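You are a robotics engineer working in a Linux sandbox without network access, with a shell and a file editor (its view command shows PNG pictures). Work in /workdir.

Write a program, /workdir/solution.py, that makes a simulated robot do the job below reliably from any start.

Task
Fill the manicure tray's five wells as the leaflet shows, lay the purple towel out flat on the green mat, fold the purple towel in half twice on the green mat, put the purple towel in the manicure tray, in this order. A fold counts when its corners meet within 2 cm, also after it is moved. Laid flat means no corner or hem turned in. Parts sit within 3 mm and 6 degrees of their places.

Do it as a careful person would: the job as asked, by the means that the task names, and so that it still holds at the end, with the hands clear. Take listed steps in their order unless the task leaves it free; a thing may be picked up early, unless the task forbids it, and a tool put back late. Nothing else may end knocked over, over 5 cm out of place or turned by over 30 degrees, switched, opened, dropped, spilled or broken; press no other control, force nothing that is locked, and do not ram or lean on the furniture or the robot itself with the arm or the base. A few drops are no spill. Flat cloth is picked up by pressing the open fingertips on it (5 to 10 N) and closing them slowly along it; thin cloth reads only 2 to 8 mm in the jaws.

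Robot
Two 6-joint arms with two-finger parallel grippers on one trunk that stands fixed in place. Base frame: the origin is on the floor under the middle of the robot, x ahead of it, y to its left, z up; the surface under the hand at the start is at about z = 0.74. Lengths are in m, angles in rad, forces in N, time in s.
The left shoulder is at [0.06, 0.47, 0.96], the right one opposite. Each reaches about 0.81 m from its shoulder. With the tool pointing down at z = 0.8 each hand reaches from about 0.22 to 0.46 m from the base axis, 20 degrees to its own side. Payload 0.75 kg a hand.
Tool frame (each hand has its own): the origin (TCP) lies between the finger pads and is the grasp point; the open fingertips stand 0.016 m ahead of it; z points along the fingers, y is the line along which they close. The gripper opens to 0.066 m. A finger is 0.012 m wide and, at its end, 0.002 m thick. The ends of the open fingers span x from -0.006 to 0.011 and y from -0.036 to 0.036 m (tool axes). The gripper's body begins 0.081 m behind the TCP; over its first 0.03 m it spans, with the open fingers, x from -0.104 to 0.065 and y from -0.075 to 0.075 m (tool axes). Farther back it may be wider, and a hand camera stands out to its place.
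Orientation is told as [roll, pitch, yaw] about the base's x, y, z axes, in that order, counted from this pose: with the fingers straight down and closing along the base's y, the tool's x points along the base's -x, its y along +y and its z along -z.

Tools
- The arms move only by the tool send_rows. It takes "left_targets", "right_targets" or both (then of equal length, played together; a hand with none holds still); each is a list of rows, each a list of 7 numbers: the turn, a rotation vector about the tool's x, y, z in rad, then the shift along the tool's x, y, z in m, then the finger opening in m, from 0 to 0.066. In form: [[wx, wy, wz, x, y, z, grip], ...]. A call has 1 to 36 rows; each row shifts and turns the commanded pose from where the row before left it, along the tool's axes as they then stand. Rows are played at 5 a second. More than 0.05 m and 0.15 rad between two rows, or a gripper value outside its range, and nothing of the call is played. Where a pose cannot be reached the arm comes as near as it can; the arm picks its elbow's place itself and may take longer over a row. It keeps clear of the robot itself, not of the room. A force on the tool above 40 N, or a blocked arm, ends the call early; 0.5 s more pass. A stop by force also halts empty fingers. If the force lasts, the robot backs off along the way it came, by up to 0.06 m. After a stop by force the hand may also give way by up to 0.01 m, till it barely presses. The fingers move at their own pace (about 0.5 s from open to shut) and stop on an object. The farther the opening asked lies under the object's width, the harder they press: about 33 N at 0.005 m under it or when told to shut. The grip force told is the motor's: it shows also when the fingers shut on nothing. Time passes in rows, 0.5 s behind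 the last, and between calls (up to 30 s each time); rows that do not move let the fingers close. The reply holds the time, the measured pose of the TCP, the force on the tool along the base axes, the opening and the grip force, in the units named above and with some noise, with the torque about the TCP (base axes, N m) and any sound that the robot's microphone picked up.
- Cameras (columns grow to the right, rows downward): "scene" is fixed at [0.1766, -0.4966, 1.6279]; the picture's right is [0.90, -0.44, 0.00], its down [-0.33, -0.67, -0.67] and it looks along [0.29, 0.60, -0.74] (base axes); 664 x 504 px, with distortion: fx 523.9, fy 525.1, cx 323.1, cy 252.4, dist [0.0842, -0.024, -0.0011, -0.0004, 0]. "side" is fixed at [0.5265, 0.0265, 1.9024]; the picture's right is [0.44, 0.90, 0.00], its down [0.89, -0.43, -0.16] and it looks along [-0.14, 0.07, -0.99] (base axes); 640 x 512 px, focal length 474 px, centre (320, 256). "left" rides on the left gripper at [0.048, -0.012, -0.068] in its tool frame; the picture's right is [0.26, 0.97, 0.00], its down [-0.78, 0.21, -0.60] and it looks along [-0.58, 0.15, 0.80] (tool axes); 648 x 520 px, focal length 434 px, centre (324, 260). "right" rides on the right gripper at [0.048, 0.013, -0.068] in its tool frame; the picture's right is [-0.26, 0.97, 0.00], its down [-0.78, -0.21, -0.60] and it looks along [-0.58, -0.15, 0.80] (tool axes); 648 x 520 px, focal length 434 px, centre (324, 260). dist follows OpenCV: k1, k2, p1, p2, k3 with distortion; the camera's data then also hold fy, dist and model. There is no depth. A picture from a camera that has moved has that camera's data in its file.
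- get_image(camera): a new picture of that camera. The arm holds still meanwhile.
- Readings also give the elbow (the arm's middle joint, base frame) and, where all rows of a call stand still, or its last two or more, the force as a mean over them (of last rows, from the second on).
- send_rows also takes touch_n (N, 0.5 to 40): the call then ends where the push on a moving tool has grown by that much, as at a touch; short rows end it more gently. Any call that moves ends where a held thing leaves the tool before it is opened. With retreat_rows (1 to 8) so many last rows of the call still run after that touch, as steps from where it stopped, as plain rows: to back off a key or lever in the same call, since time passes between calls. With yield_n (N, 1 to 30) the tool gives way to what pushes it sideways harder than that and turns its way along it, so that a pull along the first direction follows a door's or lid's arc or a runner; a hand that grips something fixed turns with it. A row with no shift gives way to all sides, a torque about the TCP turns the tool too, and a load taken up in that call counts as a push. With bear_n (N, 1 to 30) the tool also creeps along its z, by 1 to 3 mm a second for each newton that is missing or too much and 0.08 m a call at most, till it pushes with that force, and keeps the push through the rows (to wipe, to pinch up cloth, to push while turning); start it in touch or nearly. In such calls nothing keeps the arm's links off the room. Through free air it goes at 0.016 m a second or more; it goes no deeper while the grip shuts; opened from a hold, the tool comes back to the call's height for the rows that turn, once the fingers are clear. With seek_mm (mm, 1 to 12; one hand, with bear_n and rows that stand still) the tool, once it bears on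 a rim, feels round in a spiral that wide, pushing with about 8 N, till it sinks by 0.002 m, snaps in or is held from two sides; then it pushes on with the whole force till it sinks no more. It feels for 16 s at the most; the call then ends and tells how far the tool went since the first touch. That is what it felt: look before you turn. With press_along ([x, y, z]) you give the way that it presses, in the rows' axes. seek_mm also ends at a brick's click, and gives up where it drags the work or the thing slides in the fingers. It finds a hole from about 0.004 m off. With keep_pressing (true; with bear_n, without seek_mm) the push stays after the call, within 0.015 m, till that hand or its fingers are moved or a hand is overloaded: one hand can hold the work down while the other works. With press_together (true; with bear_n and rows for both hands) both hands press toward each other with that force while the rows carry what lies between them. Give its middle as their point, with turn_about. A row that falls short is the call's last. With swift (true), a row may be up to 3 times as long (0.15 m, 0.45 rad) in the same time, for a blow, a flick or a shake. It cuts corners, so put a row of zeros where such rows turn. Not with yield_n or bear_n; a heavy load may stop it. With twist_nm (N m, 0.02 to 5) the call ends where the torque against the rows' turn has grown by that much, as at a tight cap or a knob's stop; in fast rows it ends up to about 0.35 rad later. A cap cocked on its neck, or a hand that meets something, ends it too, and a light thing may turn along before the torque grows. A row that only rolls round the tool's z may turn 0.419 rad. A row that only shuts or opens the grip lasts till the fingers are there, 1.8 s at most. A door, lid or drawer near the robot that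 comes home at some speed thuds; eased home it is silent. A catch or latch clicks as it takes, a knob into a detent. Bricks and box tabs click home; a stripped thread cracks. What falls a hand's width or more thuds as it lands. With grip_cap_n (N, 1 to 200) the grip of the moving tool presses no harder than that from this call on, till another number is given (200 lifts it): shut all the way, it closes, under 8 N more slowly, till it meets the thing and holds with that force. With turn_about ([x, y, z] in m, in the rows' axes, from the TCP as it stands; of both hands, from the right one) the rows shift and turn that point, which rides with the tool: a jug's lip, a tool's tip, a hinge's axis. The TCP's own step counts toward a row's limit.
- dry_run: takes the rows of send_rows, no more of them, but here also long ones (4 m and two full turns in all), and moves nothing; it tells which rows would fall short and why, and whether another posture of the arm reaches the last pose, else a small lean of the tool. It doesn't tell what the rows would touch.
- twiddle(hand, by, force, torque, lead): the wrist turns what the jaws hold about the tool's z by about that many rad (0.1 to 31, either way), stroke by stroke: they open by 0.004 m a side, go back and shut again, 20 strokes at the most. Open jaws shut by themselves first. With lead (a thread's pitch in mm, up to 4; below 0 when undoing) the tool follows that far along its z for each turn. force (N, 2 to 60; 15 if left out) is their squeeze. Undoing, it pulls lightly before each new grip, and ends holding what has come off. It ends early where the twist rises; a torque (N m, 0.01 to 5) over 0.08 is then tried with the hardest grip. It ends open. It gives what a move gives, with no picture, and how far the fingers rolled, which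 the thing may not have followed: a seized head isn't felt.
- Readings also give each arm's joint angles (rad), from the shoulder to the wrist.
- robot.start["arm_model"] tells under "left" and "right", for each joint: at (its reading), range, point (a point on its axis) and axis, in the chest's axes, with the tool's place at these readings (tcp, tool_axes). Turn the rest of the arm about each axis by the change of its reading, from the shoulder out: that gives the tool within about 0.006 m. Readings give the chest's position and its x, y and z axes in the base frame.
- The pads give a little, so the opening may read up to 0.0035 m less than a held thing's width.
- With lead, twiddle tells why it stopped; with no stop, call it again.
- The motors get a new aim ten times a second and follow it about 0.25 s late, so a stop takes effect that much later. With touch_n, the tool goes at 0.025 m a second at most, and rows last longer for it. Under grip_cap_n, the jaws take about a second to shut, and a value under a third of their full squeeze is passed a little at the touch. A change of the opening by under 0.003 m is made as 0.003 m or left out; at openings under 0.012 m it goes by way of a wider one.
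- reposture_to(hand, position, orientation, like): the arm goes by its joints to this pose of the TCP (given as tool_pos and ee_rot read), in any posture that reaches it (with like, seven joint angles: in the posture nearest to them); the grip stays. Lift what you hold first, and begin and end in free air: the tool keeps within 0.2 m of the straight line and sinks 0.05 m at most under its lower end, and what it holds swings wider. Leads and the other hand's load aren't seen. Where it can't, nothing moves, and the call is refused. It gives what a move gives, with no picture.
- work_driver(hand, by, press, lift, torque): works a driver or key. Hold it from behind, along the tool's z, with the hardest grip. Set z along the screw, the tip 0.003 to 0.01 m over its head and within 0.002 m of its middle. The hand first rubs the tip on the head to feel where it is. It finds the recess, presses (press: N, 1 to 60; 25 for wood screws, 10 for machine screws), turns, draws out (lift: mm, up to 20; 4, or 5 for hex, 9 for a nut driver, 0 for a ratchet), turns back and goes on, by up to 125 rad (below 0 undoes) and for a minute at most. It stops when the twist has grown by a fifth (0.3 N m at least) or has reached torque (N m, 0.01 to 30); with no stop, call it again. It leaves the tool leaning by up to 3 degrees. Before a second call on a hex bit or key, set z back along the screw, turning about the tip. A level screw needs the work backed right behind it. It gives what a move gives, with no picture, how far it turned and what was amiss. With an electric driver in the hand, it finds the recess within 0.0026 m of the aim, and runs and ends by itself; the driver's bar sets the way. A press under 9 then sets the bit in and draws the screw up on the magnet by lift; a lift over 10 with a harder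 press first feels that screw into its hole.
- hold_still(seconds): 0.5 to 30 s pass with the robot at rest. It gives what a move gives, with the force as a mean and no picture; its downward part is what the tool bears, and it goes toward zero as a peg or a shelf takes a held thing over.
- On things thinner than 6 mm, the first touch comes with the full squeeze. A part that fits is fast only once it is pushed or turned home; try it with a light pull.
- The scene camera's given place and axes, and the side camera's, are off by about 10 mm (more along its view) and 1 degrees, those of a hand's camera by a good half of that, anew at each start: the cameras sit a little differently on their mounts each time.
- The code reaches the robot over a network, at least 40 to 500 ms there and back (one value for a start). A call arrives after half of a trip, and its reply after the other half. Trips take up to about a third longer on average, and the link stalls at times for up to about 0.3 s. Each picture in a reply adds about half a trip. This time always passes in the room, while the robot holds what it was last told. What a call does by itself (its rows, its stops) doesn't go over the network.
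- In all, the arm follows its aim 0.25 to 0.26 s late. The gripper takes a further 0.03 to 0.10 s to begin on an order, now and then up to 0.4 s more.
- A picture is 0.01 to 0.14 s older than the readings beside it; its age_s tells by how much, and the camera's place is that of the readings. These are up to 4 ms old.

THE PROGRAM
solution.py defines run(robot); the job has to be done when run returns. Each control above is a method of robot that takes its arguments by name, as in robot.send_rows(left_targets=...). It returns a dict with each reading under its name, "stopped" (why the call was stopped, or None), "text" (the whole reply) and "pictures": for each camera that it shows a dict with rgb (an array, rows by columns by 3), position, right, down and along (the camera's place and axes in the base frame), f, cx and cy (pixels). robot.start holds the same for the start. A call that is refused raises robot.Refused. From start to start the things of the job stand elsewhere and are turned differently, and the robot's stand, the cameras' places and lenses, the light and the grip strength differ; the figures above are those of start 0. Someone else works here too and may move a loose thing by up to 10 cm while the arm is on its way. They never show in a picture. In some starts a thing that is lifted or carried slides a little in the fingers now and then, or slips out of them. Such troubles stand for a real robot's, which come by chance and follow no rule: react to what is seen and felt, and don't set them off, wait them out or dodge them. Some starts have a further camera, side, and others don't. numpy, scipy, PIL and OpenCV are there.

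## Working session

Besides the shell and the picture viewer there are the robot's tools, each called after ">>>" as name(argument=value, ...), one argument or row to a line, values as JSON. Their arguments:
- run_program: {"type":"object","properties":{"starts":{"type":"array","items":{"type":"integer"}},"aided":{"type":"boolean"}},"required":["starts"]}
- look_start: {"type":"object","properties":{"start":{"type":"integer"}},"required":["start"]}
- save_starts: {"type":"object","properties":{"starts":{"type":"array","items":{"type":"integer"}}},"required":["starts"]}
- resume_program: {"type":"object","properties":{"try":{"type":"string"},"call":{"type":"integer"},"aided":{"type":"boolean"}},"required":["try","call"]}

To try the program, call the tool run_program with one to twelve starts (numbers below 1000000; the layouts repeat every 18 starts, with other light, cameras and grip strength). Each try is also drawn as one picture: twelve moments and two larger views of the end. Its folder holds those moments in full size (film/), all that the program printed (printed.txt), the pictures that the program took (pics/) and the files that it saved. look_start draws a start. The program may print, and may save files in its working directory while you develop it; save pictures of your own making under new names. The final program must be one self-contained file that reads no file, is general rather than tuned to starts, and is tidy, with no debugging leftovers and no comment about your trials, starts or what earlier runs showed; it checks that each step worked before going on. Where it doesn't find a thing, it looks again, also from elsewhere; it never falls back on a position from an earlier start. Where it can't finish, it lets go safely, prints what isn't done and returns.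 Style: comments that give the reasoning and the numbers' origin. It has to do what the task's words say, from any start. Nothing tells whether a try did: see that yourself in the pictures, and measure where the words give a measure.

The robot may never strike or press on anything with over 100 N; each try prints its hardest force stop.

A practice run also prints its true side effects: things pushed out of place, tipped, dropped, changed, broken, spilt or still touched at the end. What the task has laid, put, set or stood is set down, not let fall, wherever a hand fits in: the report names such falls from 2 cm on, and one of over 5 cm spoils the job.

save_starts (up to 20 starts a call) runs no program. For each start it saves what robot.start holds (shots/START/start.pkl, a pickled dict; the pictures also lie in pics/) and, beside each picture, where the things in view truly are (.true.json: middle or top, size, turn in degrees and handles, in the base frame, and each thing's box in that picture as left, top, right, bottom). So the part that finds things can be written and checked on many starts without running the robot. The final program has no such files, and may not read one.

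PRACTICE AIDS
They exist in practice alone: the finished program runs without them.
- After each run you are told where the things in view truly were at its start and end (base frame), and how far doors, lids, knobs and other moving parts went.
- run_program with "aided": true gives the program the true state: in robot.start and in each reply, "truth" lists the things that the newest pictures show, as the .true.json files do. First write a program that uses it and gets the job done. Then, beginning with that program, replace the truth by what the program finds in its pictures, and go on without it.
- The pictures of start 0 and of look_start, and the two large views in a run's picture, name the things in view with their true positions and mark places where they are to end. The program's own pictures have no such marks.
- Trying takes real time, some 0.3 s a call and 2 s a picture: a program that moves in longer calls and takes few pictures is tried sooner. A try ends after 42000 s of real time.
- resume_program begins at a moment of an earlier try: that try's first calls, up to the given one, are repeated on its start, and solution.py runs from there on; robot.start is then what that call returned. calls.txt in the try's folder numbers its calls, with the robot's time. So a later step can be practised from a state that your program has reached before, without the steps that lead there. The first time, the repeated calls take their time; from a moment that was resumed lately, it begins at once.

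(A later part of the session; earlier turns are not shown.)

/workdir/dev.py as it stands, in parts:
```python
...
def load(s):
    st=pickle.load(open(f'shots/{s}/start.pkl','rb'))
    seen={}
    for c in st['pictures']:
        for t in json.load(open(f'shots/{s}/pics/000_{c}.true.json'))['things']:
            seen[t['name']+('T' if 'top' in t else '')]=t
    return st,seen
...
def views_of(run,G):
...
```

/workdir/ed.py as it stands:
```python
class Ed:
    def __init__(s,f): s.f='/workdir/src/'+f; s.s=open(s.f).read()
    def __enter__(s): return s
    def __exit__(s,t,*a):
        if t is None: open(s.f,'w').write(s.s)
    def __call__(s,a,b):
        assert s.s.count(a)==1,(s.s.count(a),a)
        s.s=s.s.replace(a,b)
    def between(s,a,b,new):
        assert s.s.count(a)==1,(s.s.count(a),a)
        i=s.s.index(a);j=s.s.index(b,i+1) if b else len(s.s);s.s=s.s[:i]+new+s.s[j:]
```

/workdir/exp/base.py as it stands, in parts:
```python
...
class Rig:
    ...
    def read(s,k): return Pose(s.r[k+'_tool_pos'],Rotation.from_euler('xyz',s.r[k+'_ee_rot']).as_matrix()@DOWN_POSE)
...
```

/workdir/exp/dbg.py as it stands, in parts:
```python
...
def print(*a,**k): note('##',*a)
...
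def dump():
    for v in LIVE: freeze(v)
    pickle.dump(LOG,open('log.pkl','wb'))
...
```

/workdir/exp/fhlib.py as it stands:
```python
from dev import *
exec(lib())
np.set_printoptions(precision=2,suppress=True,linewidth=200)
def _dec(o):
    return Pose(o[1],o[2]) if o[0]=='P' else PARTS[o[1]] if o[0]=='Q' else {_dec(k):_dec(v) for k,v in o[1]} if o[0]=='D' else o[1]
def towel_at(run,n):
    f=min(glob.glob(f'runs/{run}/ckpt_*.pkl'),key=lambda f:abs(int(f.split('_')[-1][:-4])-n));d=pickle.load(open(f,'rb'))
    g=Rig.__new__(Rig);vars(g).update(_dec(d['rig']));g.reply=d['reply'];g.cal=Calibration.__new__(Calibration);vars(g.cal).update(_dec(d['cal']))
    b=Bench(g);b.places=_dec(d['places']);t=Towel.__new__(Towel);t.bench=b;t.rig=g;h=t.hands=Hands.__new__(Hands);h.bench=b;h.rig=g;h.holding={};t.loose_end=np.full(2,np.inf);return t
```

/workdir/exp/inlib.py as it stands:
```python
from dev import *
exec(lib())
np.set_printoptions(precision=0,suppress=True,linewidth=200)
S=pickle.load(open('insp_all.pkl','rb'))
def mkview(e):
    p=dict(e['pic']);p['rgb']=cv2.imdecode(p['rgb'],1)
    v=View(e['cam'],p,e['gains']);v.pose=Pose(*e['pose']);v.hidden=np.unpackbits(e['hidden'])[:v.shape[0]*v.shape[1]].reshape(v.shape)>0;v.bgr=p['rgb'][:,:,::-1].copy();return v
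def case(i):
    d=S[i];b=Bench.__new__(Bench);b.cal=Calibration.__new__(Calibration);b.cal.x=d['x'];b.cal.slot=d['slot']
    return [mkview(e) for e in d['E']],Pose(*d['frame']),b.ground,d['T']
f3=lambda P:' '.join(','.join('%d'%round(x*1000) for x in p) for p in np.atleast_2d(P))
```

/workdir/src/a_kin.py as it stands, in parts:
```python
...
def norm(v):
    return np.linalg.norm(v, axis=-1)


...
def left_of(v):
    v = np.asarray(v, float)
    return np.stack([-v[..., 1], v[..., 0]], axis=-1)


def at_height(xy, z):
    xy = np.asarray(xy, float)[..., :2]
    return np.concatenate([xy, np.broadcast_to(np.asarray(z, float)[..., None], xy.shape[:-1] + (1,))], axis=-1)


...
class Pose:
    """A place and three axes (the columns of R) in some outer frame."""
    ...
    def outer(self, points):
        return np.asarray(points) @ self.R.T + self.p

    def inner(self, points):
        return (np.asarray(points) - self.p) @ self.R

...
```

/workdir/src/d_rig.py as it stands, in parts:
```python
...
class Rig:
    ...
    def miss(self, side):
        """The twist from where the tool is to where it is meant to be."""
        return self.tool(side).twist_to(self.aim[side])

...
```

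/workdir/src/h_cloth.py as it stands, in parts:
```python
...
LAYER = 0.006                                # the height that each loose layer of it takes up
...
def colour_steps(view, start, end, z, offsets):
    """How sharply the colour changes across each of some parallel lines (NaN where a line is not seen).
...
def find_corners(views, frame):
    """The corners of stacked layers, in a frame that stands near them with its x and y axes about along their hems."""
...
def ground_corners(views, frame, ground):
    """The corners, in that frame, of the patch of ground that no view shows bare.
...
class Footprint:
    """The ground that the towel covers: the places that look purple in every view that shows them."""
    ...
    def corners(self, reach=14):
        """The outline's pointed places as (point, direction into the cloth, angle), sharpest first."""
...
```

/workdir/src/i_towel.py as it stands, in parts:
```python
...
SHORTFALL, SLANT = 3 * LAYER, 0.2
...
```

```bash
cd /workdir && cat > exp/fh3.py <<'E'
exec(open('exp/fhlib.py').read())
CASES=pickle.load(open('fh.pkl','rb'));OUT=[];cur=None
for k,(run,a,b,Lh,ok) in enumerate(CASES):
    if run!=cur: V=views_of(run,globals());cur=run
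    shape=Footprint([V[i] for i in range(a,b)]);C=np.array(V.log[b-1]['truth']['purple towel']['own_corners'])[:,:2]
    for right,left in itertools.permutations([c for c in shape.corners() if c[2]<2.4],2):
        L=norm(left[0]-right[0])
        if left[0][1]-right[0][1]<.12 or not .326<L<.421 or (shape.middle - right[0]) @ left_of(left[0] - right[0]) >= 0: continue
        stops, offsets = np.linspace(right[0], left[0], 15)[1:-1], np.arange(-0.02, 0.02, 0.001)
        steps = np.array([[colour_steps(view, p, q, shape.z + LAYER, offsets) for view in shape.views] for p, q in zip(stops, stops[1:])])
        OUT.append((k,L,right[0],left[0],steps,cdist([right[0],left[0]],C).min(1),shape.area))
pickle.dump(OUT,open('fh3.pkl','wb'))
E
python3 - < exp/fh3.py; cat > exp/fh4.py <<'E'
import pickle,numpy as np,warnings
warnings.simplefilter('ignore')
O=pickle.load(open('fh3.pkl','rb'))
for k,L,r,l,st,d,A in O:
    if k in (54,55,56,57,60,63,71,73,74,84,99,100,102,103,106,0,1,2):
        m=np.nanmedian(st.max(2),1);print(k,'%.3f'%L,(d*1000).round(),' '.join('%3d'%x for x in np.nan_to_num(m*1000)),' | ',' '.join('%3d'%x for x in np.nan_to_num(np.nanmax(st.max(2),1)*1000)))
E
python3 - < exp/fh4.py
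```

```text
0 0.384 [6. 6.] 419 387 397 411 494 324 227 247 426 413 461 480  |  600 519 536 522 582 377 382 373 493 419 484 513
0 0.387 [ 6. 81.] 276 312 191  30  18  22  23  36  56  55  33  47  |  314 365 237  50  28  24  41  46  58  60  45 138
0 0.366 [2. 6.]  22  16  21  19  18  20  26  42  35  23  22  96  |   26  17  23  25  23  36  27  58  50  30  25 121
1 0.370 [14.  4.] 339 380 369 288 284 387 458 463 435 415 404 426  |  669 582 472 378 325 479 577 588 545 517 468 512
1 0.359 [66.  4.]  90  74  31  28 100 135  70 196 358 366 400 389  |   91  83  49  42 155 172  83 293 439 464 465 483
2 0.378 [18.  5.] 241 257 228 225 309 292 222 228 236 405 416 393  |  383 339 261 301 336 324 307 297 377 489 492 446
2 0.375 [ 5. 13.] 506 191  19  15  22  26  21  27  26  34  28  60  |  576 198  24  25  26  36  30  32  42  50  35  65
54 0.353 [6. 7.] 241  21  19  26  22  22  22  28  33  17 160 355  |  283 144  41  49  31  33  23  41  51  39 191 371
54 0.338 [8. 9.] 406 121 121 116 108  67  32  30  28  23  74 123  |  429 305 280 295 245 171  84  37  44  25 101 218
55 0.347 [3. 7.] 190 319 148  74  48  32  22  33  23  21 135 363  |  263 366 252 190 121 243 191  74  26  27 190 415
56 0.392 [ 6. 18.] 386 368 455 215  15  17  20  24  40  58  27  22  |  429 408 519 237  19  20  25  41  56  62  29  49
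56 0.359 [5. 8.]  22  17  17  27  31  17  23  25  18  18  21 228  |   32  19  20  32  39  19  31  33  22  23  30 252
56 0.338 [41.  8.] 125  17  20  27  24  21  23  20  19  21  18 241  |  342 126  26  29  27  23  25  21  20  28  23 271
60 0.372 [7. 8.]  22  23  48  47  52  48  31  31  67 339 412 409  |   53  34  70  93  83  57  35  37  83 356 458 440
60 0.385 [41. 10.] 289 392  86  30  32  31  32  35 196 191  79 217  |  430 530 263  61  48  34  39  38 295 247  83 218
63 0.381 [4. 5.] 135  27  37  58  59  58  64  30  44 290 375 376  |  179  37  44  70  77  67  89  37  47 359 438 438
63 0.371 [ 3. 16.] 327 321 341 358 153 155  95  78  93 148 266 452  |  408 408 410 398 249 236 129 103 374 275 352 597
71 0.392 [3. 8.] 320 280 261  52  27  16  18  26  51  59 103 186  |  423 371 366  60  42  18  24  56  53  63 114 260
71 0.350 [5. 4.]  59  19  19  28  22  26  16  20  21  24  24  51  |   70  26  22  28  26  29  21  22  25  33  26  58
71 0.335 [37.  4.]  86  25  23  21  22  20  14  19  19  24  20  42  |   92  27  24  25  27  21  18  23  30  28  25  53
73 0.360 [2. 6.]  26  20  22  27  19  18  15  20  21  24  25 127  |   62  20  30  32  26  20  17  21  25  34  33 202
73 0.386 [4. 9.] 412 426 451 344 166 156  40  29  51  47 144 175  |  477 439 468 490 253 275  78  65  63  54 166 295
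74 0.376 [2. 5.]  65  20  15  17  14  15  14  26  35  38 295 334  |   75  27  15  34  33  27  22  37  66  55 450 431
74 0.367 [4. 5.] 326 233 125 116 120 121 128 156  54  84 138 112  |  539 337 350 386 396 339 383 346  56  88 173 115
84 0.413 [99.  5.] 441 455 491 180  22  18  24  23  21  32 204 270  |  607 640 616 339  25  23  36  36  26  92 466 359
99 0.395 [1. 7.] 366 368 381 198  14  15  19  41  45  59  47 216  |  454 398 442 266  16  17  21  70  67  69  58 294
99 0.351 [5. 2.]  42  14  14  20  19  23  22  30  25  20  19  42  |   62  15  15  26  24  24  25  39  28  26  24  49
103 0.385 [ 1. 10.] 456 458 477 545 432 125  98  54  53  63  27  26  |  508 551 557 641 484 153 146 183  61  80  47  41
103 0.358 [ 8. 43.]  12  14  12  18  23  21  32  21  18  21  18 127  |   14  16  13  21  26  33  48  26  22  25  20 182
106 0.337 [3. 5.] 135  38  33  59  67  79 174 160 171 178 153 242  |  154 139  90  88  72  86 213 173 214 192 167 258
106 0.379 [6. 2.] 437 421  92  14  21  39  43  19  21  23 162 159  |  668 630  99  17  23  41  47  23  25  26 201 347
```

```bash
cd /workdir && cat > exp/fh4.py <<'E'
import pickle,numpy as np,warnings
warnings.simplefilter('ignore')
O=pickle.load(open('fh3.pkl','rb'));CASES=pickle.load(open('fh.pkl','rb'))
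for k in range(len(CASES)):
    C=[o for o in O if o[0]==k];old=[];new=[]
    for _,L,r,l,st,d,A in C:
        s=st.max(2);a=np.mean(2*(s>.1).sum(1)>np.isfinite(s).sum(1));b=np.nanmean(np.clip((s-.03)/.06,0,1))
        old.append(-2*a+20*abs(L-.396) if a>.6 else 9);new.append((-3*b+20*abs(L-.396) if b>.35 else 9,b))
    i=np.argmin(old) if old and min(old)<9 else None;j=np.argmin([n[0] for n in new]) if new and min(new)[0]<9 else None
    if i!=j or j is None: print(k,i,j,*['L%.3f s%.2f d%d'%(c[1],n[1],c[5].max()*1000) for c,n in zip(C,new)],sep=' | ')
E
python3 - < exp/fh4.py
```

```text
7 | None | 0 | L0.386 s0.47 d10 | L0.365 s0.13 d10
8 | None | 0 | L0.384 s0.59 d25 | L0.362 s0.11 d9 | L0.341 s0.19 d39
13 | None | 0 | L0.360 s0.63 d5 | L0.419 s0.53 d119
16 | None | 0 | L0.388 s0.64 d19 | L0.361 s0.10 d7
40 | None | None
54 | None | 1 | L0.353 s0.33 d7 | L0.338 s0.59 d9
55 | None | 0 | L0.347 s0.52 d6
56 | None | 0 | L0.392 s0.42 d18 | L0.359 s0.09 d7 | L0.338 s0.19 d40
57 | None | None
60 | None | 1 | L0.372 s0.43 d8 | L0.385 s0.55 d40
63 | None | 1 | L0.381 s0.55 d4 | L0.371 s0.92 d16
71 | None | 0 | L0.392 s0.48 d7 | L0.350 s0.06 d5 | L0.335 s0.06 d37
73 | None | 1 | L0.360 s0.08 d5 | L0.386 s0.69 d9
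74 | None | 1 | L0.376 s0.27 d5 | L0.367 s0.92 d5
84 | None | 0 | L0.413 s0.52 d98
99 | None | 0 | L0.395 s0.53 d7 | L0.351 s0.04 d4
100 | None | None
102 | None | None
103 | None | 0 | L0.385 s0.66 d10 | L0.358 s0.08 d43
106 | None | 0 | L0.337 s0.81 d4 | L0.379 s0.47 d5
```

```bash
cd /workdir && python3 - <<'E'
from ed import Ed
with Ed('h_cloth.py') as r:
    r.between('''        steps = np.array([[colour_steps(''','class Hands:','''        steps = np.array([colour_steps(view, a, b, self.z + LAYER, offsets).max() for view in self.views
                          for a, b in zip(stops, stops[1:])])
        # Plain cloth gives steps of 0.03, a hem on the mat 0.3 and more, and one on cloth anything in between.
        return np.nansum(np.clip((steps - 0.03) / 0.06, 0, 1)) / max(1, np.isfinite(steps).sum())


''')
with Ed('i_towel.py') as r:
    r('if share > 0.6 and','if share > 0.35 and')
    r('- 2 * share + 20','- 3 * share + 20')
E
for s in 97 98 103; do grep -B4 -A3 "!! send_rows" runs/101_start$s/notes.txt | grep -v "##" | cut -c1-220; echo; done; grep -l "!! " runs/10[01]_*/notes.txt
```

```text
[713 1302s v204] flat? False [ 464.6 -204.2] [ 665.3 -130.9] [529.  289.9] [343.6 225.3] [ 24.8 111.   13.1 130. ]
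[713 1302s v204] CKPT open_out
[713 1302s v204] first left 0.05
[721 1314s v204]    down l w50.2 nip[401  79   4] miss[ 0  1 -7] 
[722 1316s v204] !! send_rows stopped in row 4 (left hand): the force on the tool passed its limit at 40 N (the readings are from after the stop); the commanded pose is now the measured one {'stopped in row 4 (left hand)
[731 1330s v206] footprint 0.0463 470,-181:92 522,274:95 381,80:95 598,95:121 488,242:132 552,242:134 559,-89:136 | 475,99,15 526,278,6 381,80,6 473,-182,3 open 0.41 top 39
[735 1340s v208] footprint 0.0447 474,-181:91 522,274:95 381,80:95 594,99:120 549,247:129 488,242:132 557,-89:136 | 475,99,15 526,278,6 381,80,6 473,-182,3 open 0.41 top 39

[341 536s v120] flat? False [445.1 -46.9] [530.8  80.1] [485.9 174.3] [377.3  15.7] [ 5.7  5.3 24.5  3.6]
[341 536s v120] CKPT open_out
[341 536s v120] first right 0.05
[348 549s v120]    down r w50.8 nip[393  27   5] miss[ -1   0 -11] 
[349 550s v120] !! send_rows stopped in row 6 (right hand): the force on the tool passed its limit at 40 N (the readings are from after the stop); the commanded pose is now the measured one {'stopped in row 6 (right hand
[358 565s v122] footprint 0.0218 378,20:102 492,153:107 551,48:112 454,-47:113 531,-21:118 392,83:135 | 440,37,49 420,23,9 486,-4,6 375,20,6 open 0.19 top 68
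[358 565s v122] flat? False [446.6 -46.9] [530.6  69.9] [494.8 177. ] [375.8  17.2] [ 4.5  3.9 23.3  3.9]
[358 565s v122] CKPT open_out
[358 565s v122] first right 0.05
[365 578s v122]    down r w50.8 nip[392  28   5] miss[ -1   0 -11] 
[366 579s v122] !! send_rows stopped in row 3 (right hand): the force on the tool passed its limit at 41 N (the readings are from after the stop); the commanded pose is now the measured one {'stopped in row 3 (right hand
[375 594s v124] footprint 0.0220 378,20:105 492,153:106 454,-47:111 551,46:115 531,-21:116 392,87:130 | 440,37,49 421,24,8 486,-4,6 374,20,6 open 0.2 top 67
[375 594s v124] flat? False [446.6 -44.2] [530.6  73.5] [496.1 178.9] [373.8  13.8] [ 3.   2.1 25.   7.5]
--
[1090 1937s v286] flat? False [544.  411.3] [704.4 439.2] [671.7 639.1] [524.4 622.9] [10.5 11.5  2.5  6.8]
[1090 1937s v286] CKPT open_out
[1090 1937s v286] first left 0.038
[1098 1950s v286]    down l w37.2 nip[573 442  13] miss[ -4   0 -15] 
[1100 1955s v286] !! send_rows stopped in row 5 (left hand): the held thing left the tool; the commanded pose is now the measured one {'stopped in row 5 (left hand)': 'the held thing left the tool; the commanded pose is 
[1108 1969s v287] footprint 0.0311 671,631:102 703,448:103 556,420:110 532,615:110 | 556,426,28 546,431,9 549,421,12 556,416,17 open 0.26 top 34
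[1110 1972s v288] footprint 0.0309 669,633:100 701,448:107 530,615:107 556,420:110 | 556,426,28 546,431,9 549,421,12 556,416,17 open 0.26 top 34

[642 1152s v189] flat? False [ 327.5 -197.7] [ 559.  -200.7] [493.6 305.3] [305.8 279.5] [152.9  17.4  19.4 137.6]
[642 1152s v189] CKPT open_out
[642 1152s v189] first left 0.05
[650 1170s v189]    down l w50.2 nip[503 274   3] miss[ 0  0 -6] 
[651 1172s v189] !! send_rows stopped in row 11 (left hand): the force on the tool passed its limit at 40 N (the readings are from after the stop); the commanded pose is now the measured one {'stopped in row 11 (left han
[660 1187s v191] footprint 0.0677 548,-165:98 320,95:99 512,307:103 344,32:121 555,258:141 | 340,39,6 509,317,3 315,100,6 549,-162,14 open 0.59 top 30
[663 1196s v193] footprint 0.0676 319,95:97 548,-165:98 512,307:103 344,32:121 555,258:138 | 340,39,6 509,317,3 315,100,6 549,-162,14 open 0.59 top 30

runs/100_start68/notes.txt
runs/100_start70/notes.txt
runs/100_start73/notes.txt
runs/100_start79/notes.txt
runs/101_start103/notes.txt
runs/101_start97/notes.txt
runs/101_start98/notes.txt
```

```bash
cd /workdir && cat exp/in1.py exp/in4.py exp/in3.py
```

```text
from dev import *
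exec(lib())
np.set_printoptions(precision=0,suppress=True,linewidth=200)
S=[]
for f in sorted(glob.glob('runs/*/insp.pkl')):
    name=f.split('/')[1];V=views_of(name,globals())
    for d in pickle.load(open(f,'rb')):
        d['run']=name;d['E']=[V.log[i] for i in d['v']];S.append(d)
pickle.dump(S,open('insp_all.pkl','wb'));print(len(S))
exec(open('exp/inlib.py').read())
R=pickle.load(open('insp_res.pkl','rb'));O=[]
for i in range(len(S)):
    vs,fr,g,T=case(i);W=fr.outer(T)
    fr=Pose(at_height(fr.p,g(fr.outer([.04,.04,0]))[2]+3*LAYER),fr.R);T=fr.inner(W);F=R[i][1]
    B=ground_corners(vs,fr,g);L=np.vstack([F[:,:2],B])
    O.append((pdist(T[:,:2]).max()*1000,pdist(L).max()*1000,i,'T' if fr.p[1]>.3 else 'm',f3(T[:2,:2]),f3(B)))
for o in sorted(O): print('%.1f %.1f #%d %s  %s | %s'%o)
exec(open('exp/inlib.py').read())
ims=[];lab=[];H=float(os.environ.get('H',.04));N=int(os.environ.get('N',320))
for i in map(int,os.environ['I'].split()):
    vs,fr,g,T=case(i);W=fr.outer(T)
    for j in map(int,os.environ.get('J','0 1 2 3 4 5').split()):
        if j>=len(vs): ims.append(np.zeros((N,N,3),np.uint8));lab.append('');continue
        v=vs[j];c=v.project(W.mean(0));s=N/2/(H/v.pixel_size(W.mean(0)));M=np.array([[s,0,N/2-s*c[0]],[0,s,N/2-s*c[1]]])
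        up=v.project(W.mean(0)+UP*.01)-c;M=np.vstack([cv2.getRotationMatrix2D((N/2,N/2),np.degrees(np.arctan2(up[1],up[0]))+90,1)])@np.vstack([M,[0,0,1]])
        im=cv2.warpAffine(v.bgr,M,(N,N),flags=cv2.INTER_CUBIC);im=(255*(im/255.)**.7).astype(np.uint8)
        for k,q in enumerate(at_height(v.project(W),1)@M.T): dots(im,q,[(0,0,255),(0,255,255),(0,255,0),(255,255,0)][k],2)
        e=fr.inner(v.pose.p);ims.append(im);lab.append('%d %d/%d'%(i,np.degrees(heading(-e)),np.degrees(np.arcsin(unit(e+[0,0,.018])[2]))))
mont(ims,int(os.environ.get('C',6)),'v/m.png',1,lab)
```

```bash
cd /workdir && python3 - < exp/in1.py && cat > exp/in7.py <<'E'
exec(open('exp/inlib.py').read())
O=[]
for i in range(len(S)):
    vs,fr,g,T=case(i);W=fr.outer(T)
    fr=Pose(at_height(fr.p,g(fr.outer([.04,.04,0]))[2]+3*LAYER),fr.R);T=fr.inner(W)
    O.append((i,fr.p[1]>.3,T,find_corners(vs[:3],fr),ground_corners(vs,fr,g)))
pickle.dump(O,open('insp_res2.pkl','wb'))
E
time python3 - < exp/in7.py; cat > exp/in8.py <<'E'
exec(open('exp/inlib.py').read())
O=pickle.load(open('insp_res2.pkl','rb'));R=[]
for i,tray,T,found,lowest in O:
    upper=found[found[:,2]>-2*LAYER];upper=upper[np.argsort(upper@[.7,.7,1]),:2];lower=np.vstack([found[found[:,2]<=-2*LAYER,:2],lowest])
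    bad=len(upper)<2 or not len(lowest) or upper[-1,1]+lower[:,1].max()-2*upper[:-1,1].min()<SHORTFALL/2
    m=pdist(np.vstack([upper,lower,upper[:1]])).max()*1000;t=pdist(T[:,:2]).max()*1000
    ok=not bad and m<19;R.append((ok,t<20,tray))
    if ok!=(t<20): print('#%d %s t%.1f m%.1f%s T %s\n        F %s G %s'%(i,'T' if tray else 'm',t,m,'?' if bad else '',f3(T),f3(found),f3(lowest)))
import collections;print(sorted(collections.Counter(tuple(map(int,r)) for r in R).items()))
E
python3 - < exp/in8.py
```

```text
102
#1 m t18.8 m24.8 T -1,17,-14 7,11,-6 6,0,0 -3,15,10
        F 7,1,-3 -1,17,-15 -4,14,8 G -1,16 21,14
#2 T t18.9 m20.6? T 0,15,-15 10,12,-7 13,1,-1 -1,14,3
        F 12,1,-4 1,15,-16 G 0,15 19,6
#11 m t17.0 m18.4? T -4,13,-14 10,4,-8 8,1,4 12,11,5
        F -4,13,-13 8,0,2 8,4,-6 G -5,13
#17 m t20.1 m14.1 T 1,22,-14 1,10,-13 0,1,-8 1,16,8
        F 0,1,-7 1,15,11 2,15,3 G 3,13
#18 m t19.1 m20.7 T -1,20,-14 -2,8,-12 3,1,-10 0,13,7
        F 3,0,-9 -1,8,-13 0,12,9 2,12,0 G -1,20 0,9 1,8
#21 m t18.6 m19.9 T 14,6,-14 8,6,-10 0,3,0 3,21,11
        F 0,3,-3 1,20,11 G 14,5
#22 T t19.7 m26.3 T 14,6,-15 10,1,-11 1,1,1 -3,16,9
        F 0,0,-2 -3,16,7 G 12,6 20,4
#33 T t20.6 m15.8 T 16,7,-15 3,3,-12 7,2,1 -3,17,6
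        F 3,13,-5 3,4,-11 -2,17,4 7,4,3 6,13,-13 G 4,4
#43 m t17.7 m9.2? T -1,6,-10 11,7,-5 6,0,1 1,17,8
        F -1,6,-13 6,0,-4 G 
#44 m t16.1 m4.3? T -3,25,-14 -2,21,-2 10,17,18 10,28,26
        F -4,20,-4 G -4,24
#46 m t18.2 m19.6 T -1,21,-14 -3,12,-9 1,3,-2 6,11,3
        F 1,2,-4 -2,13,-10 7,10,3 G -2,21
#50 m t15.1 m14.5? T -4,10,-14 6,0,-10 5,2,1 11,7,9
        F 6,0,-10 -3,10,-15 G -4,10
#59 m t20.0 m19.1 T -1,11,-14 -3,11,-8 4,2,3 5,22,13
        F 2,1,2 -3,11,-10 4,20,9 G -1,10
#60 m t18.1 m19.4 T 7,11,-14 -1,8,-6 1,2,1 4,20,10
        F 1,1,-1 0,8,-10 5,20,11 G 7,8
#69 T t16.6 m53.2 T -3,16,-15 0,5,-13 3,0,0 4,10,7
        F 6,25,-11 0,48,6 0,53,4 -8,48,21 2,14,4 0,6,-13 4,0,-4 -4,37,7 0,43,6 -7,33,19 -7,52,12 G 0,10
#76 T t21.4 m12.6 T 13,16,-15 3,2,-15 0,-1,-1 -2,10,5
        F 3,2,-14 -3,12,-2 1,0,-1 G 4,4
#77 m t18.4 m21.2 T -3,18,-14 1,8,-7 0,0,-3 4,11,10
        F 0,-1,-3 4,10,9 -3,20,-16 G -4,18
#80 m t16.1 m19.5 T 6,16,-14 -3,12,-10 4,4,6 7,19,8
        F -3,11,-9 7,19,11 4,2,5 8,20,3 G 1,21 5,14
#81 T t22.4 m15.6 T 15,23,-15 -1,14,-15 6,2,1 1,15,4
        F 7,1,-2 1,14,-14 2,15,6 G 1,15
#87 T t13.4 m13.5? T -2,13,-15 0,5,-11 3,0,4 1,11,7
        F 1,5,-10 3,-1,1 G -1,12
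#92 m t21.5 m14.8 T -4,14,-14 15,4,-6 5,2,2 9,7,12
        F -3,13,-13 5,1,-1 9,6,8 9,5,17 G -3,13
#98 m t17.0 m19.5 T -6,19,-14 1,10,-4 1,3,5 3,14,13
        F 0,1,3 -6,19,-15 1,13,9 G -7,19
[((0, 0, 0), 26), ((0, 0, 1), 8), ((0, 1, 0), 13), ((0, 1, 1), 4), ((1, 0, 0), 2), ((1, 0, 1), 3), ((1, 1, 0), 33), ((1, 1, 1), 13)]
real	1m15.254s
user	1m24.401s
sys	0m0.702s
```

```bash
cd /workdir && cat > exp/in9.py <<'E'
exec(open('exp/inlib.py').read())
O=pickle.load(open('insp_res2.pkl','rb'))
for i,tray,T,found,lowest in O:
    if tray:
        P=O[i-1][2];print('#%d t%.0f>%.0f  M %s > T %s  F %s G %s'%(i,pdist(P[:,:2]).max()*1000,pdist(T[:,:2]).max()*1000,f3(P[:,:2]),f3(T),f3(found[:6]),f3(lowest)))
E
python3 - < exp/in9.py; N=250 I="33 76 81 75" python3 - < exp/in3.py
```

```text
#2 t19>19  M -1,17 7,11 6,0 -3,15 > T 0,15,-15 10,12,-7 13,1,-1 -1,14,3  F 12,1,-4 1,15,-16 G 0,15 19,6
#4 t16>21  M 6,10 10,4 6,0 -2,14 > T 15,15,-15 14,2,-10 7,0,-6 -3,14,4  F 7,0,-7 -2,14,3 G 7,25 11,3
#7 t18>21  M -1,6 5,8 6,0 3,18 > T 3,12,-15 7,7,-11 7,1,-6 -5,17,3  F 7,1,-5 -6,16,4 3,13,-14 G 4,13 16,7
#9 t16>16  M 1,15 0,9 7,2 3,18 > T 5,16,-15 7,8,-12 10,0,-7 -1,12,8  F 10,-1,-7 0,11,6 8,7,-11 G 5,16 12,7
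#12 t17>26  M -4,13 10,4 8,1 12,11 > T -6,22,-15 10,8,-13 9,1,-1 8,10,3  F 9,1,-4 -6,22,-14 8,9,4 11,10,-14 G -6,22 13,9
#14 t19>21  M -3,19 5,3 1,1 2,8 > T -1,23,-15 7,4,-15 -2,2,-9 0,4,6  F -2,1,-8 -1,4,9 G -1,22 6,6 7,12
#20 t13>18  M 3,14 3,10 2,3 7,15 > T -4,16,-15 -2,11,-10 0,-2,-1 -1,11,4  F 1,-1,-4 -1,12,-11 -4,16,-11 -1,10,7 G -3,16
#22 t19>20  M 14,6 8,6 0,3 3,21 > T 14,6,-15 10,1,-11 1,1,1 -3,16,9  F 0,0,-2 -3,16,7 G 12,6 20,4
#29 t18>15  M 2,10 -2,8 -2,1 0,19 > T 4,12,-15 2,9,-11 2,6,-5 -3,21,9  F 2,7,-5 -3,21,6 G 6,7
#33 t19>21  M 6,6 1,5 6,0 -4,17 > T 16,7,-15 3,3,-12 7,2,1 -3,17,6  F 3,13,-5 3,4,-11 -2,17,4 7,4,3 6,13,-13 G 4,4
#38 t23>28  M -4,13 10,-1 1,4 -3,17 > T 10,12,-14 23,-2,-15 13,4,4 5,18,5  F 4,20,6 13,3,3 24,-2,-10 G 10,11 17,6 22,-1
#42 t18>21  M -3,20 -3,14 1,2 0,19 > T 8,21,-15 5,10,-13 9,0,-14 4,13,5  F 5,45,-1 9,0,-14 4,9,-11 2,25,-2 2,30,-5 2,17,-4 G 6,13 10,4
#49 t12>19  M 6,12 -1,5 3,0 8,10 > T 3,20,-15 0,9,-14 4,1,4 8,9,7  F 1,10,-14 8,10,9 6,2,-1 6,11,3 3,10,-7 G 2,13
#54 t18>19  M 1,9 4,8 8,1 1,18 > T 1,11,-15 3,6,-11 12,4,-5 0,19,2  F 3,6,-10 0,18,4 11,3,-5 1,12,-14 G 1,12
#57 t13>14  M 7,7 -1,3 2,-1 7,11 > T 0,15,-15 1,6,-11 -1,2,-6 -2,10,2  F -2,2,-5 -3,10,3 G 0,15 5,12
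#63 t14>17  M 6,10 -2,4 0,1 6,13 > T -2,16,-13 -2,5,-14 -1,-1,7 2,11,8  F -2,3,-13 2,11,10 -2,-1,4 G 0,14 0,13 3,6
#65 t12>15  M 8,10 0,5 4,1 5,13 > T 1,14,-15 1,5,-13 5,0,1 3,12,5  F 1,6,-11 6,1,-4 6,7,-11 0,12,7 G 1,10
#69 t13>17  M 5,9 1,3 5,1 7,14 > T -3,16,-15 0,5,-13 3,0,0 4,10,7  F 6,25,-11 0,48,6 0,53,4 -8,48,21 2,14,4 0,6,-13 G 0,10
#71 t15>17  M 5,13 -1,6 4,0 10,14 > T 0,16,-14 0,5,-12 3,-1,-5 6,11,6  F 3,-2,-4 0,5,-10 5,10,4 G 0,15 9,10
#73 t14>14  M -2,15 -2,5 2,1 6,14 > T -2,13,-15 0,3,-13 4,0,5 5,11,7  F 0,2,-11 5,11,4 -1,14,-16 G -2,14 5,6
#76 t15>21  M 5,11 -2,4 -1,2 4,16 > T 13,16,-15 3,2,-15 0,-1,-1 -2,10,5  F 3,2,-14 -3,12,-2 1,0,-1 G 4,4
#81 t16>22  M 6,16 -3,12 4,4 7,19 > T 15,23,-15 -1,14,-15 6,2,1 1,15,4  F 7,1,-2 1,14,-14 2,15,6 G 1,15
#83 t18>28  M -6,17 0,11 6,3 6,13 > T -3,27,-15 1,12,-15 7,0,2 2,10,6  F 2,10,-13 6,0,-1 -1,28,-17 G -2,26 2,12
#85 t15>16  M -1,18 -2,10 1,3 5,12 > T 2,17,-15 1,6,-12 5,1,2 -1,9,7  F 2,6,-13 -1,9,3 4,0,-2 G 1,16 7,10
#87 t12>13  M 3,13 -2,7 4,1 6,13 > T -2,13,-15 0,5,-11 3,0,4 1,11,7  F 1,5,-10 3,-1,1 G -1,12
#90 t17>18  M -4,19 -2,9 3,3 9,9 > T 0,11,-15 5,1,-11 11,-1,-5 15,2,7  F 6,0,-11 1,11,-16 12,-2,-4 15,1,6 G 0,10 0,10 10,5
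#93 t21>22  M -4,14 15,4 5,2 9,7 > T -1,14,-15 18,4,-15 3,2,-3 3,7,8  F 5,2,-5 -1,15,-14 19,2,-13 2,6,6 G -1,14
#95 t18>18  M -1,15 -1,7 5,-1 14,14 > T -1,15,-15 3,6,-13 9,0,-8 11,10,8  F 4,5,-11 10,-1,-7 11,10,6 0,15,-14 G 0,15 5,12 12,9
```

View /workdir/v/m.png

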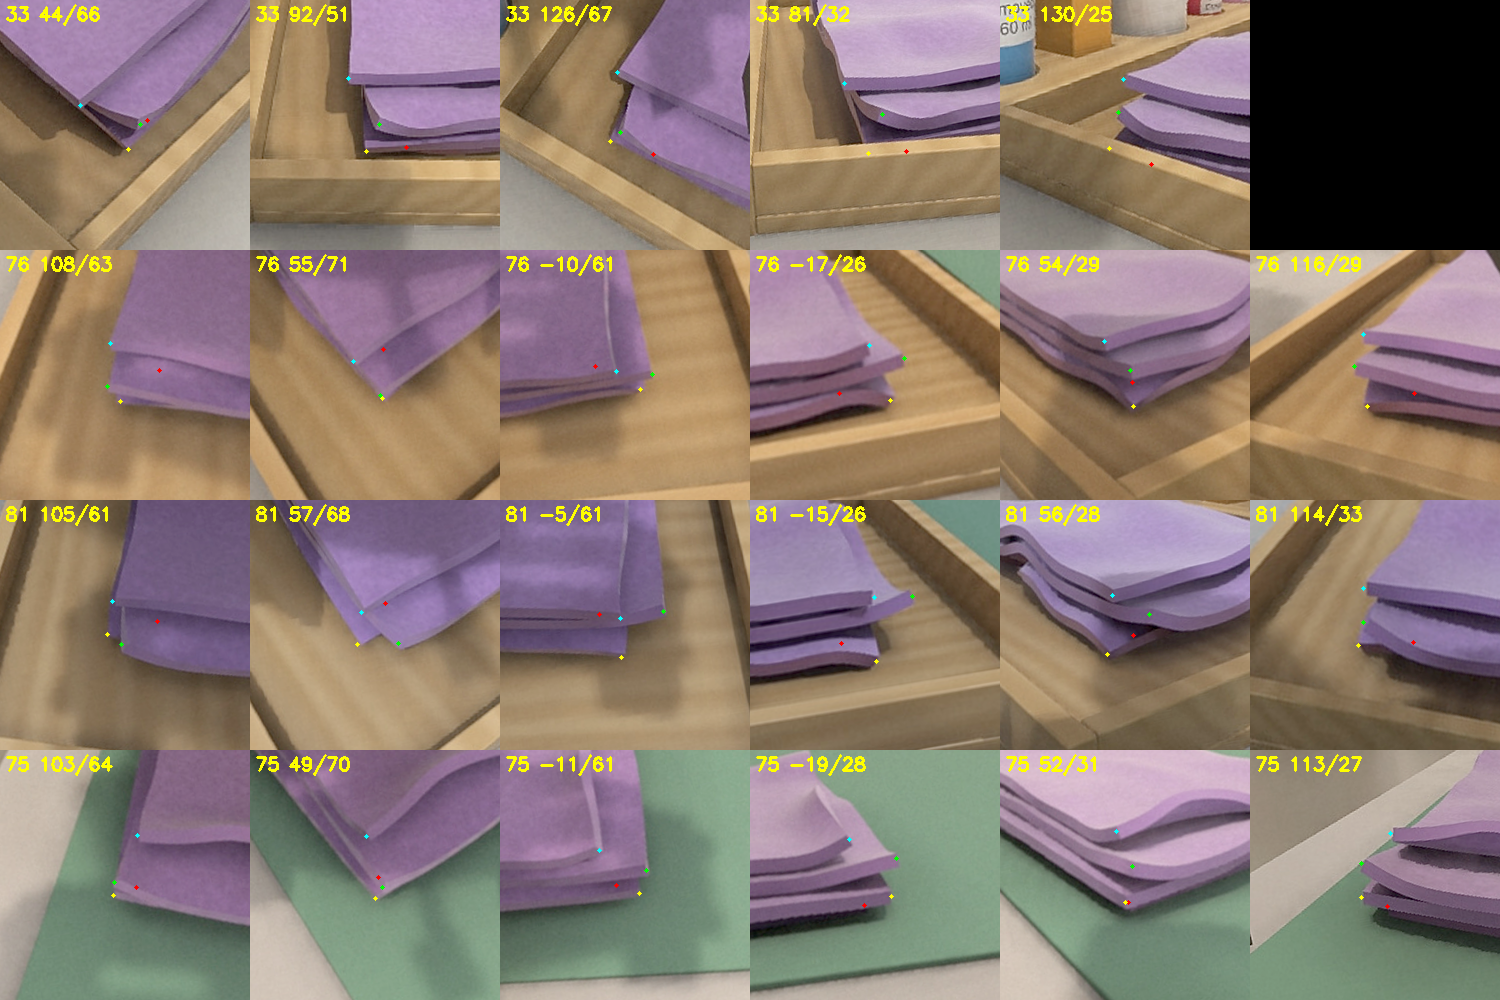

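```bash
cd /workdir && cat > exp/in10.py <<'E'
exec(open('exp/inlib.py').read())
import re
O=pickle.load(open('insp_res2.pkl','rb'));R=[]
for i,tray,T,found,lowest in O:
    if not tray: continue
    P=O[i-1][2];d=S[i];L=open(f"runs/{d['run']}/notes.txt").read().split('\n');a,b=S[i-1]['v'][-1]+1,d['v'][0]
    L=[l for l in L if (m:=re.match(r'\[\d+ \d+s v(\d+)',l)) and a<=int(m[1])<=b]
    fr=Pose(*S[i-1]['frame'])
    def nip(tag):
        l=[l for l in L if f' {tag} l' in l][0];n=np.array(re.search(r'nip\[(.*?)\]',l)[1].split(),float)/1000+[0,0,.74];return n,np.array(re.search(r'miss\[(.*?)\]',l)[1].split(),float)
    dn,ms=nip('down');up,_=nip('up');ld,lm=nip('laid')
    W=[l.split()[-1] for l in L if re.search(r'  w \d',l)]
    rel=lambda X:(X[:,:2]-X[2,:2])[[0,1,3]]
    R.append(((rel(T)-rel(P))[0,0],'#%d %s t%.0f>%.0f M %s  d %s  dn %s up %s miss %d laidz %d w %s'%(i,d['run'][9:],pdist(P[:,:2]).max()*1000,pdist(T[:,:2]).max()*1000,f3(P[:,:2]),f3(rel(T)-rel(P)),f3(fr.inner(dn)+[0,0,.018]),f3(fr.inner(up)[:2]),ms[2],ld[2]*1000-740,' '.join(W))))
for r in sorted(R): print(r[1])
E
python3 - < exp/in10.py
```

```text
Traceback (most recent call last):
  File "<stdin>", line 11, in <module>
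  File "<stdin>", line 10, in nip
IndexError: list index out of range
```

```bash
cd /workdir && python3 - <<'E'
s=open('exp/in10.py').read()
s=s.replace("l=[l for l in L if f' {tag} l' in l][0];","l=([l for l in L if f' {tag} l' in l]+['nip[0 0 0] miss[0 0 0]'])[0];")
open('exp/in10.py','w').write(s)
E
python3 - < exp/in10.py
```

```text
#65 91 t12>15 M 8,10 0,5 4,1 5,13  d -9,5 0,1 -3,0  dn 16,26,8 up 41,61 miss -8 laidz 29 w 9.4 9.4 9.1 9.1
#63 90 t14>17 M 6,10 -2,4 0,1 6,13  d -7,8 0,3 -4,-1  dn 14,26,6 up 39,58 miss -5 laidz 27 w 9.8 9.8 9.7 9.7
#20 78 t13>18 M 3,14 3,10 2,3 7,15  d -6,7 -4,6 -7,1  dn -318,-81,-2 up -318,-81 miss 0 laidz 27 w 9.0 9.0 9.0 8.6
#69 91 t13>17 M 5,9 1,3 5,1 7,14  d -5,8 1,3 -1,-3  dn 18,25,8 up 40,61 miss -7 laidz 30 w 11.2 11.2 10.7 10.4
#2 69 t19>19 M -1,17 7,11 6,0 -3,15  d -5,-3 -3,0 -4,-3  dn -334,-75,-2 up -334,-75 miss 0 laidz 28 w 8.8 8.8 8.8 8.7
#95 98 t18>18 M -1,15 -1,7 5,-1 14,14  d -5,-1 -1,-3 -8,-5  dn 14,27,3 up 35,59 miss -3 laidz 28 w 8.8 8.8 8.6 8.6
#71 92 t15>17 M 5,13 -1,6 4,0 10,14  d -5,4 2,0 -4,-2  dn 18,25,6 up 42,58 miss -7 laidz 28 w 9.6 9.6 9.6 9.3
#87 94 t12>13 M 3,13 -2,7 4,1 6,13  d -4,0 3,-1 -4,-1  dn 17,25,8 up 41,58 miss -7 laidz 29 w 9.4 9.4 9.2 9.1
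#90 94 t17>18 M -4,19 -2,9 3,3 9,9  d -4,-4 -1,-4 -2,-4  dn 11,28,8 up 34,65 miss -7 laidz 27 w 9.4 9.4 9.4 9.4
#49 103 t12>19 M 6,12 -1,5 3,0 8,10  d -4,7 0,4 -2,-1  dn 16,26,7 up 41,60 miss -8 laidz 28 w 10.2 10.2 9.6 9.6
#54 106 t18>19 M 1,9 4,8 8,1 1,18  d -4,0 -5,-5 -5,-2  dn 16,29,6 up 38,65 miss -7 laidz 28 w 10.4 10.4 10.4 10.4
#12 74 t17>26 M -4,13 10,4 8,1 12,11  d -3,9 -1,4 -5,-1  dn -398,-90,-2 up -398,-90 miss 0 laidz 30 w 10.1 10.1 10.1 10.1
#73 92 t14>14 M -2,15 -2,5 2,1 6,14  d -3,0 0,0 -4,-2  dn 12,28,6 up 36,64 miss -7 laidz 28 w 10.6 10.6 10.6 10.6
#57 106 t13>14 M 7,7 -1,3 2,-1 7,11  d -2,6 6,0 -5,-4  dn 18,22,6 up 38,58 miss -7 laidz 28 w 9.0 9.0 8.7 8.7
#29 81 t18>15 M 2,10 -2,8 -2,1 0,19  d -1,-3 1,-4 -6,-4  dn -360,-67,-2 up -360,-67 miss 0 laidz 29 w 9.2 9.2 8.8 8.8
#22 78 t19>20 M 14,6 8,6 0,3 3,21  d -1,3 1,-3 -6,-2  dn -314,-89,-2 up -314,-89 miss 0 laidz 28 w 9.0 9.0 9.0 9.0
#85 94 t15>16 M -1,18 -2,10 1,3 5,12  d -1,1 -1,-2 -9,-1  dn 12,28,7 up 35,62 miss -7 laidz 29 w 9.2 9.2 9.0 9.0
#9 72 t16>16 M 1,15 0,9 7,2 3,18  d 0,4 4,2 -7,-4  dn -339,-177,-2 up -339,-177 miss 0 laidz 28 w 9.0 9.0 9.0 9.0
#83 93 t18>28 M -6,17 0,11 6,3 6,13  d 2,13 0,4 -5,-1  dn 10,32,7 up 29,67 miss -8 laidz 28 w 8.7 8.7 8.7 8.4
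#38 85 t23>28 M -4,13 10,-1 1,4 -3,17  d 2,-2 1,-2 -4,0  dn -312,-69,-2 up -312,-69 miss 0 laidz 28 w 10.9 10.9 10.9 10.9
#42 102 t18>21 M -3,20 -3,14 1,2 0,19  d 2,3 -1,-3 -4,-5  dn 11,28,6 up 34,65 miss -6 laidz 29 w 8.6 8.6 8.3 8.3
#7 72 t18>21 M -1,6 5,8 6,0 3,18  d 4,5 2,-2 -9,-2  dn -333,-180,-2 up -333,-180 miss 0 laidz 28 w 10.1 10.1 10.1 10.1
#93 97 t21>22 M -4,14 15,4 5,2 9,7  d 4,0 5,0 -4,0  dn 15,27,6 up 40,64 miss -6 laidz 28 w 10.3 10.3 10.3 10.3
#14 76 t19>21 M -3,19 5,3 1,1 2,8  d 5,3 5,-1 0,-5  dn -364,-120,-2 up -364,-120 miss 0 laidz 28 w 8.8 8.4 8.4 8.4
#81 93 t16>22 M 6,16 -3,12 4,4 7,19  d 7,9 1,4 -8,-3  dn 11,32,7 up 33,64 miss -8 laidz 28 w 8.4 8.4 8.4 8.4
#76 92 t15>21 M 5,11 -2,4 -1,2 4,16  d 8,8 4,1 -6,-3  dn 17,21,6 up 39,59 miss -8 laidz 29 w 8.6 9.0 8.6 8.6
#4 69 t16>21 M 6,10 10,4 6,0 -2,14  d 9,5 4,-2 -1,1  dn -334,-74,-2 up -334,-74 miss 0 laidz 28 w 8.7 8.7 8.5 8.3
#33 81 t19>21 M 6,6 1,5 6,0 -4,17  d 9,-1 1,-4 -1,-2  dn -339,-82,-2 up -339,-82 miss 0 laidz 28 w 11.2 11.2 10.9 10.9
```

```bash
cd /workdir && N=250 H=.05 J="0 1 2" I="69 42 87 2 50 43 11 44" python3 - < exp/in3.py
```

```text
(no output)
```

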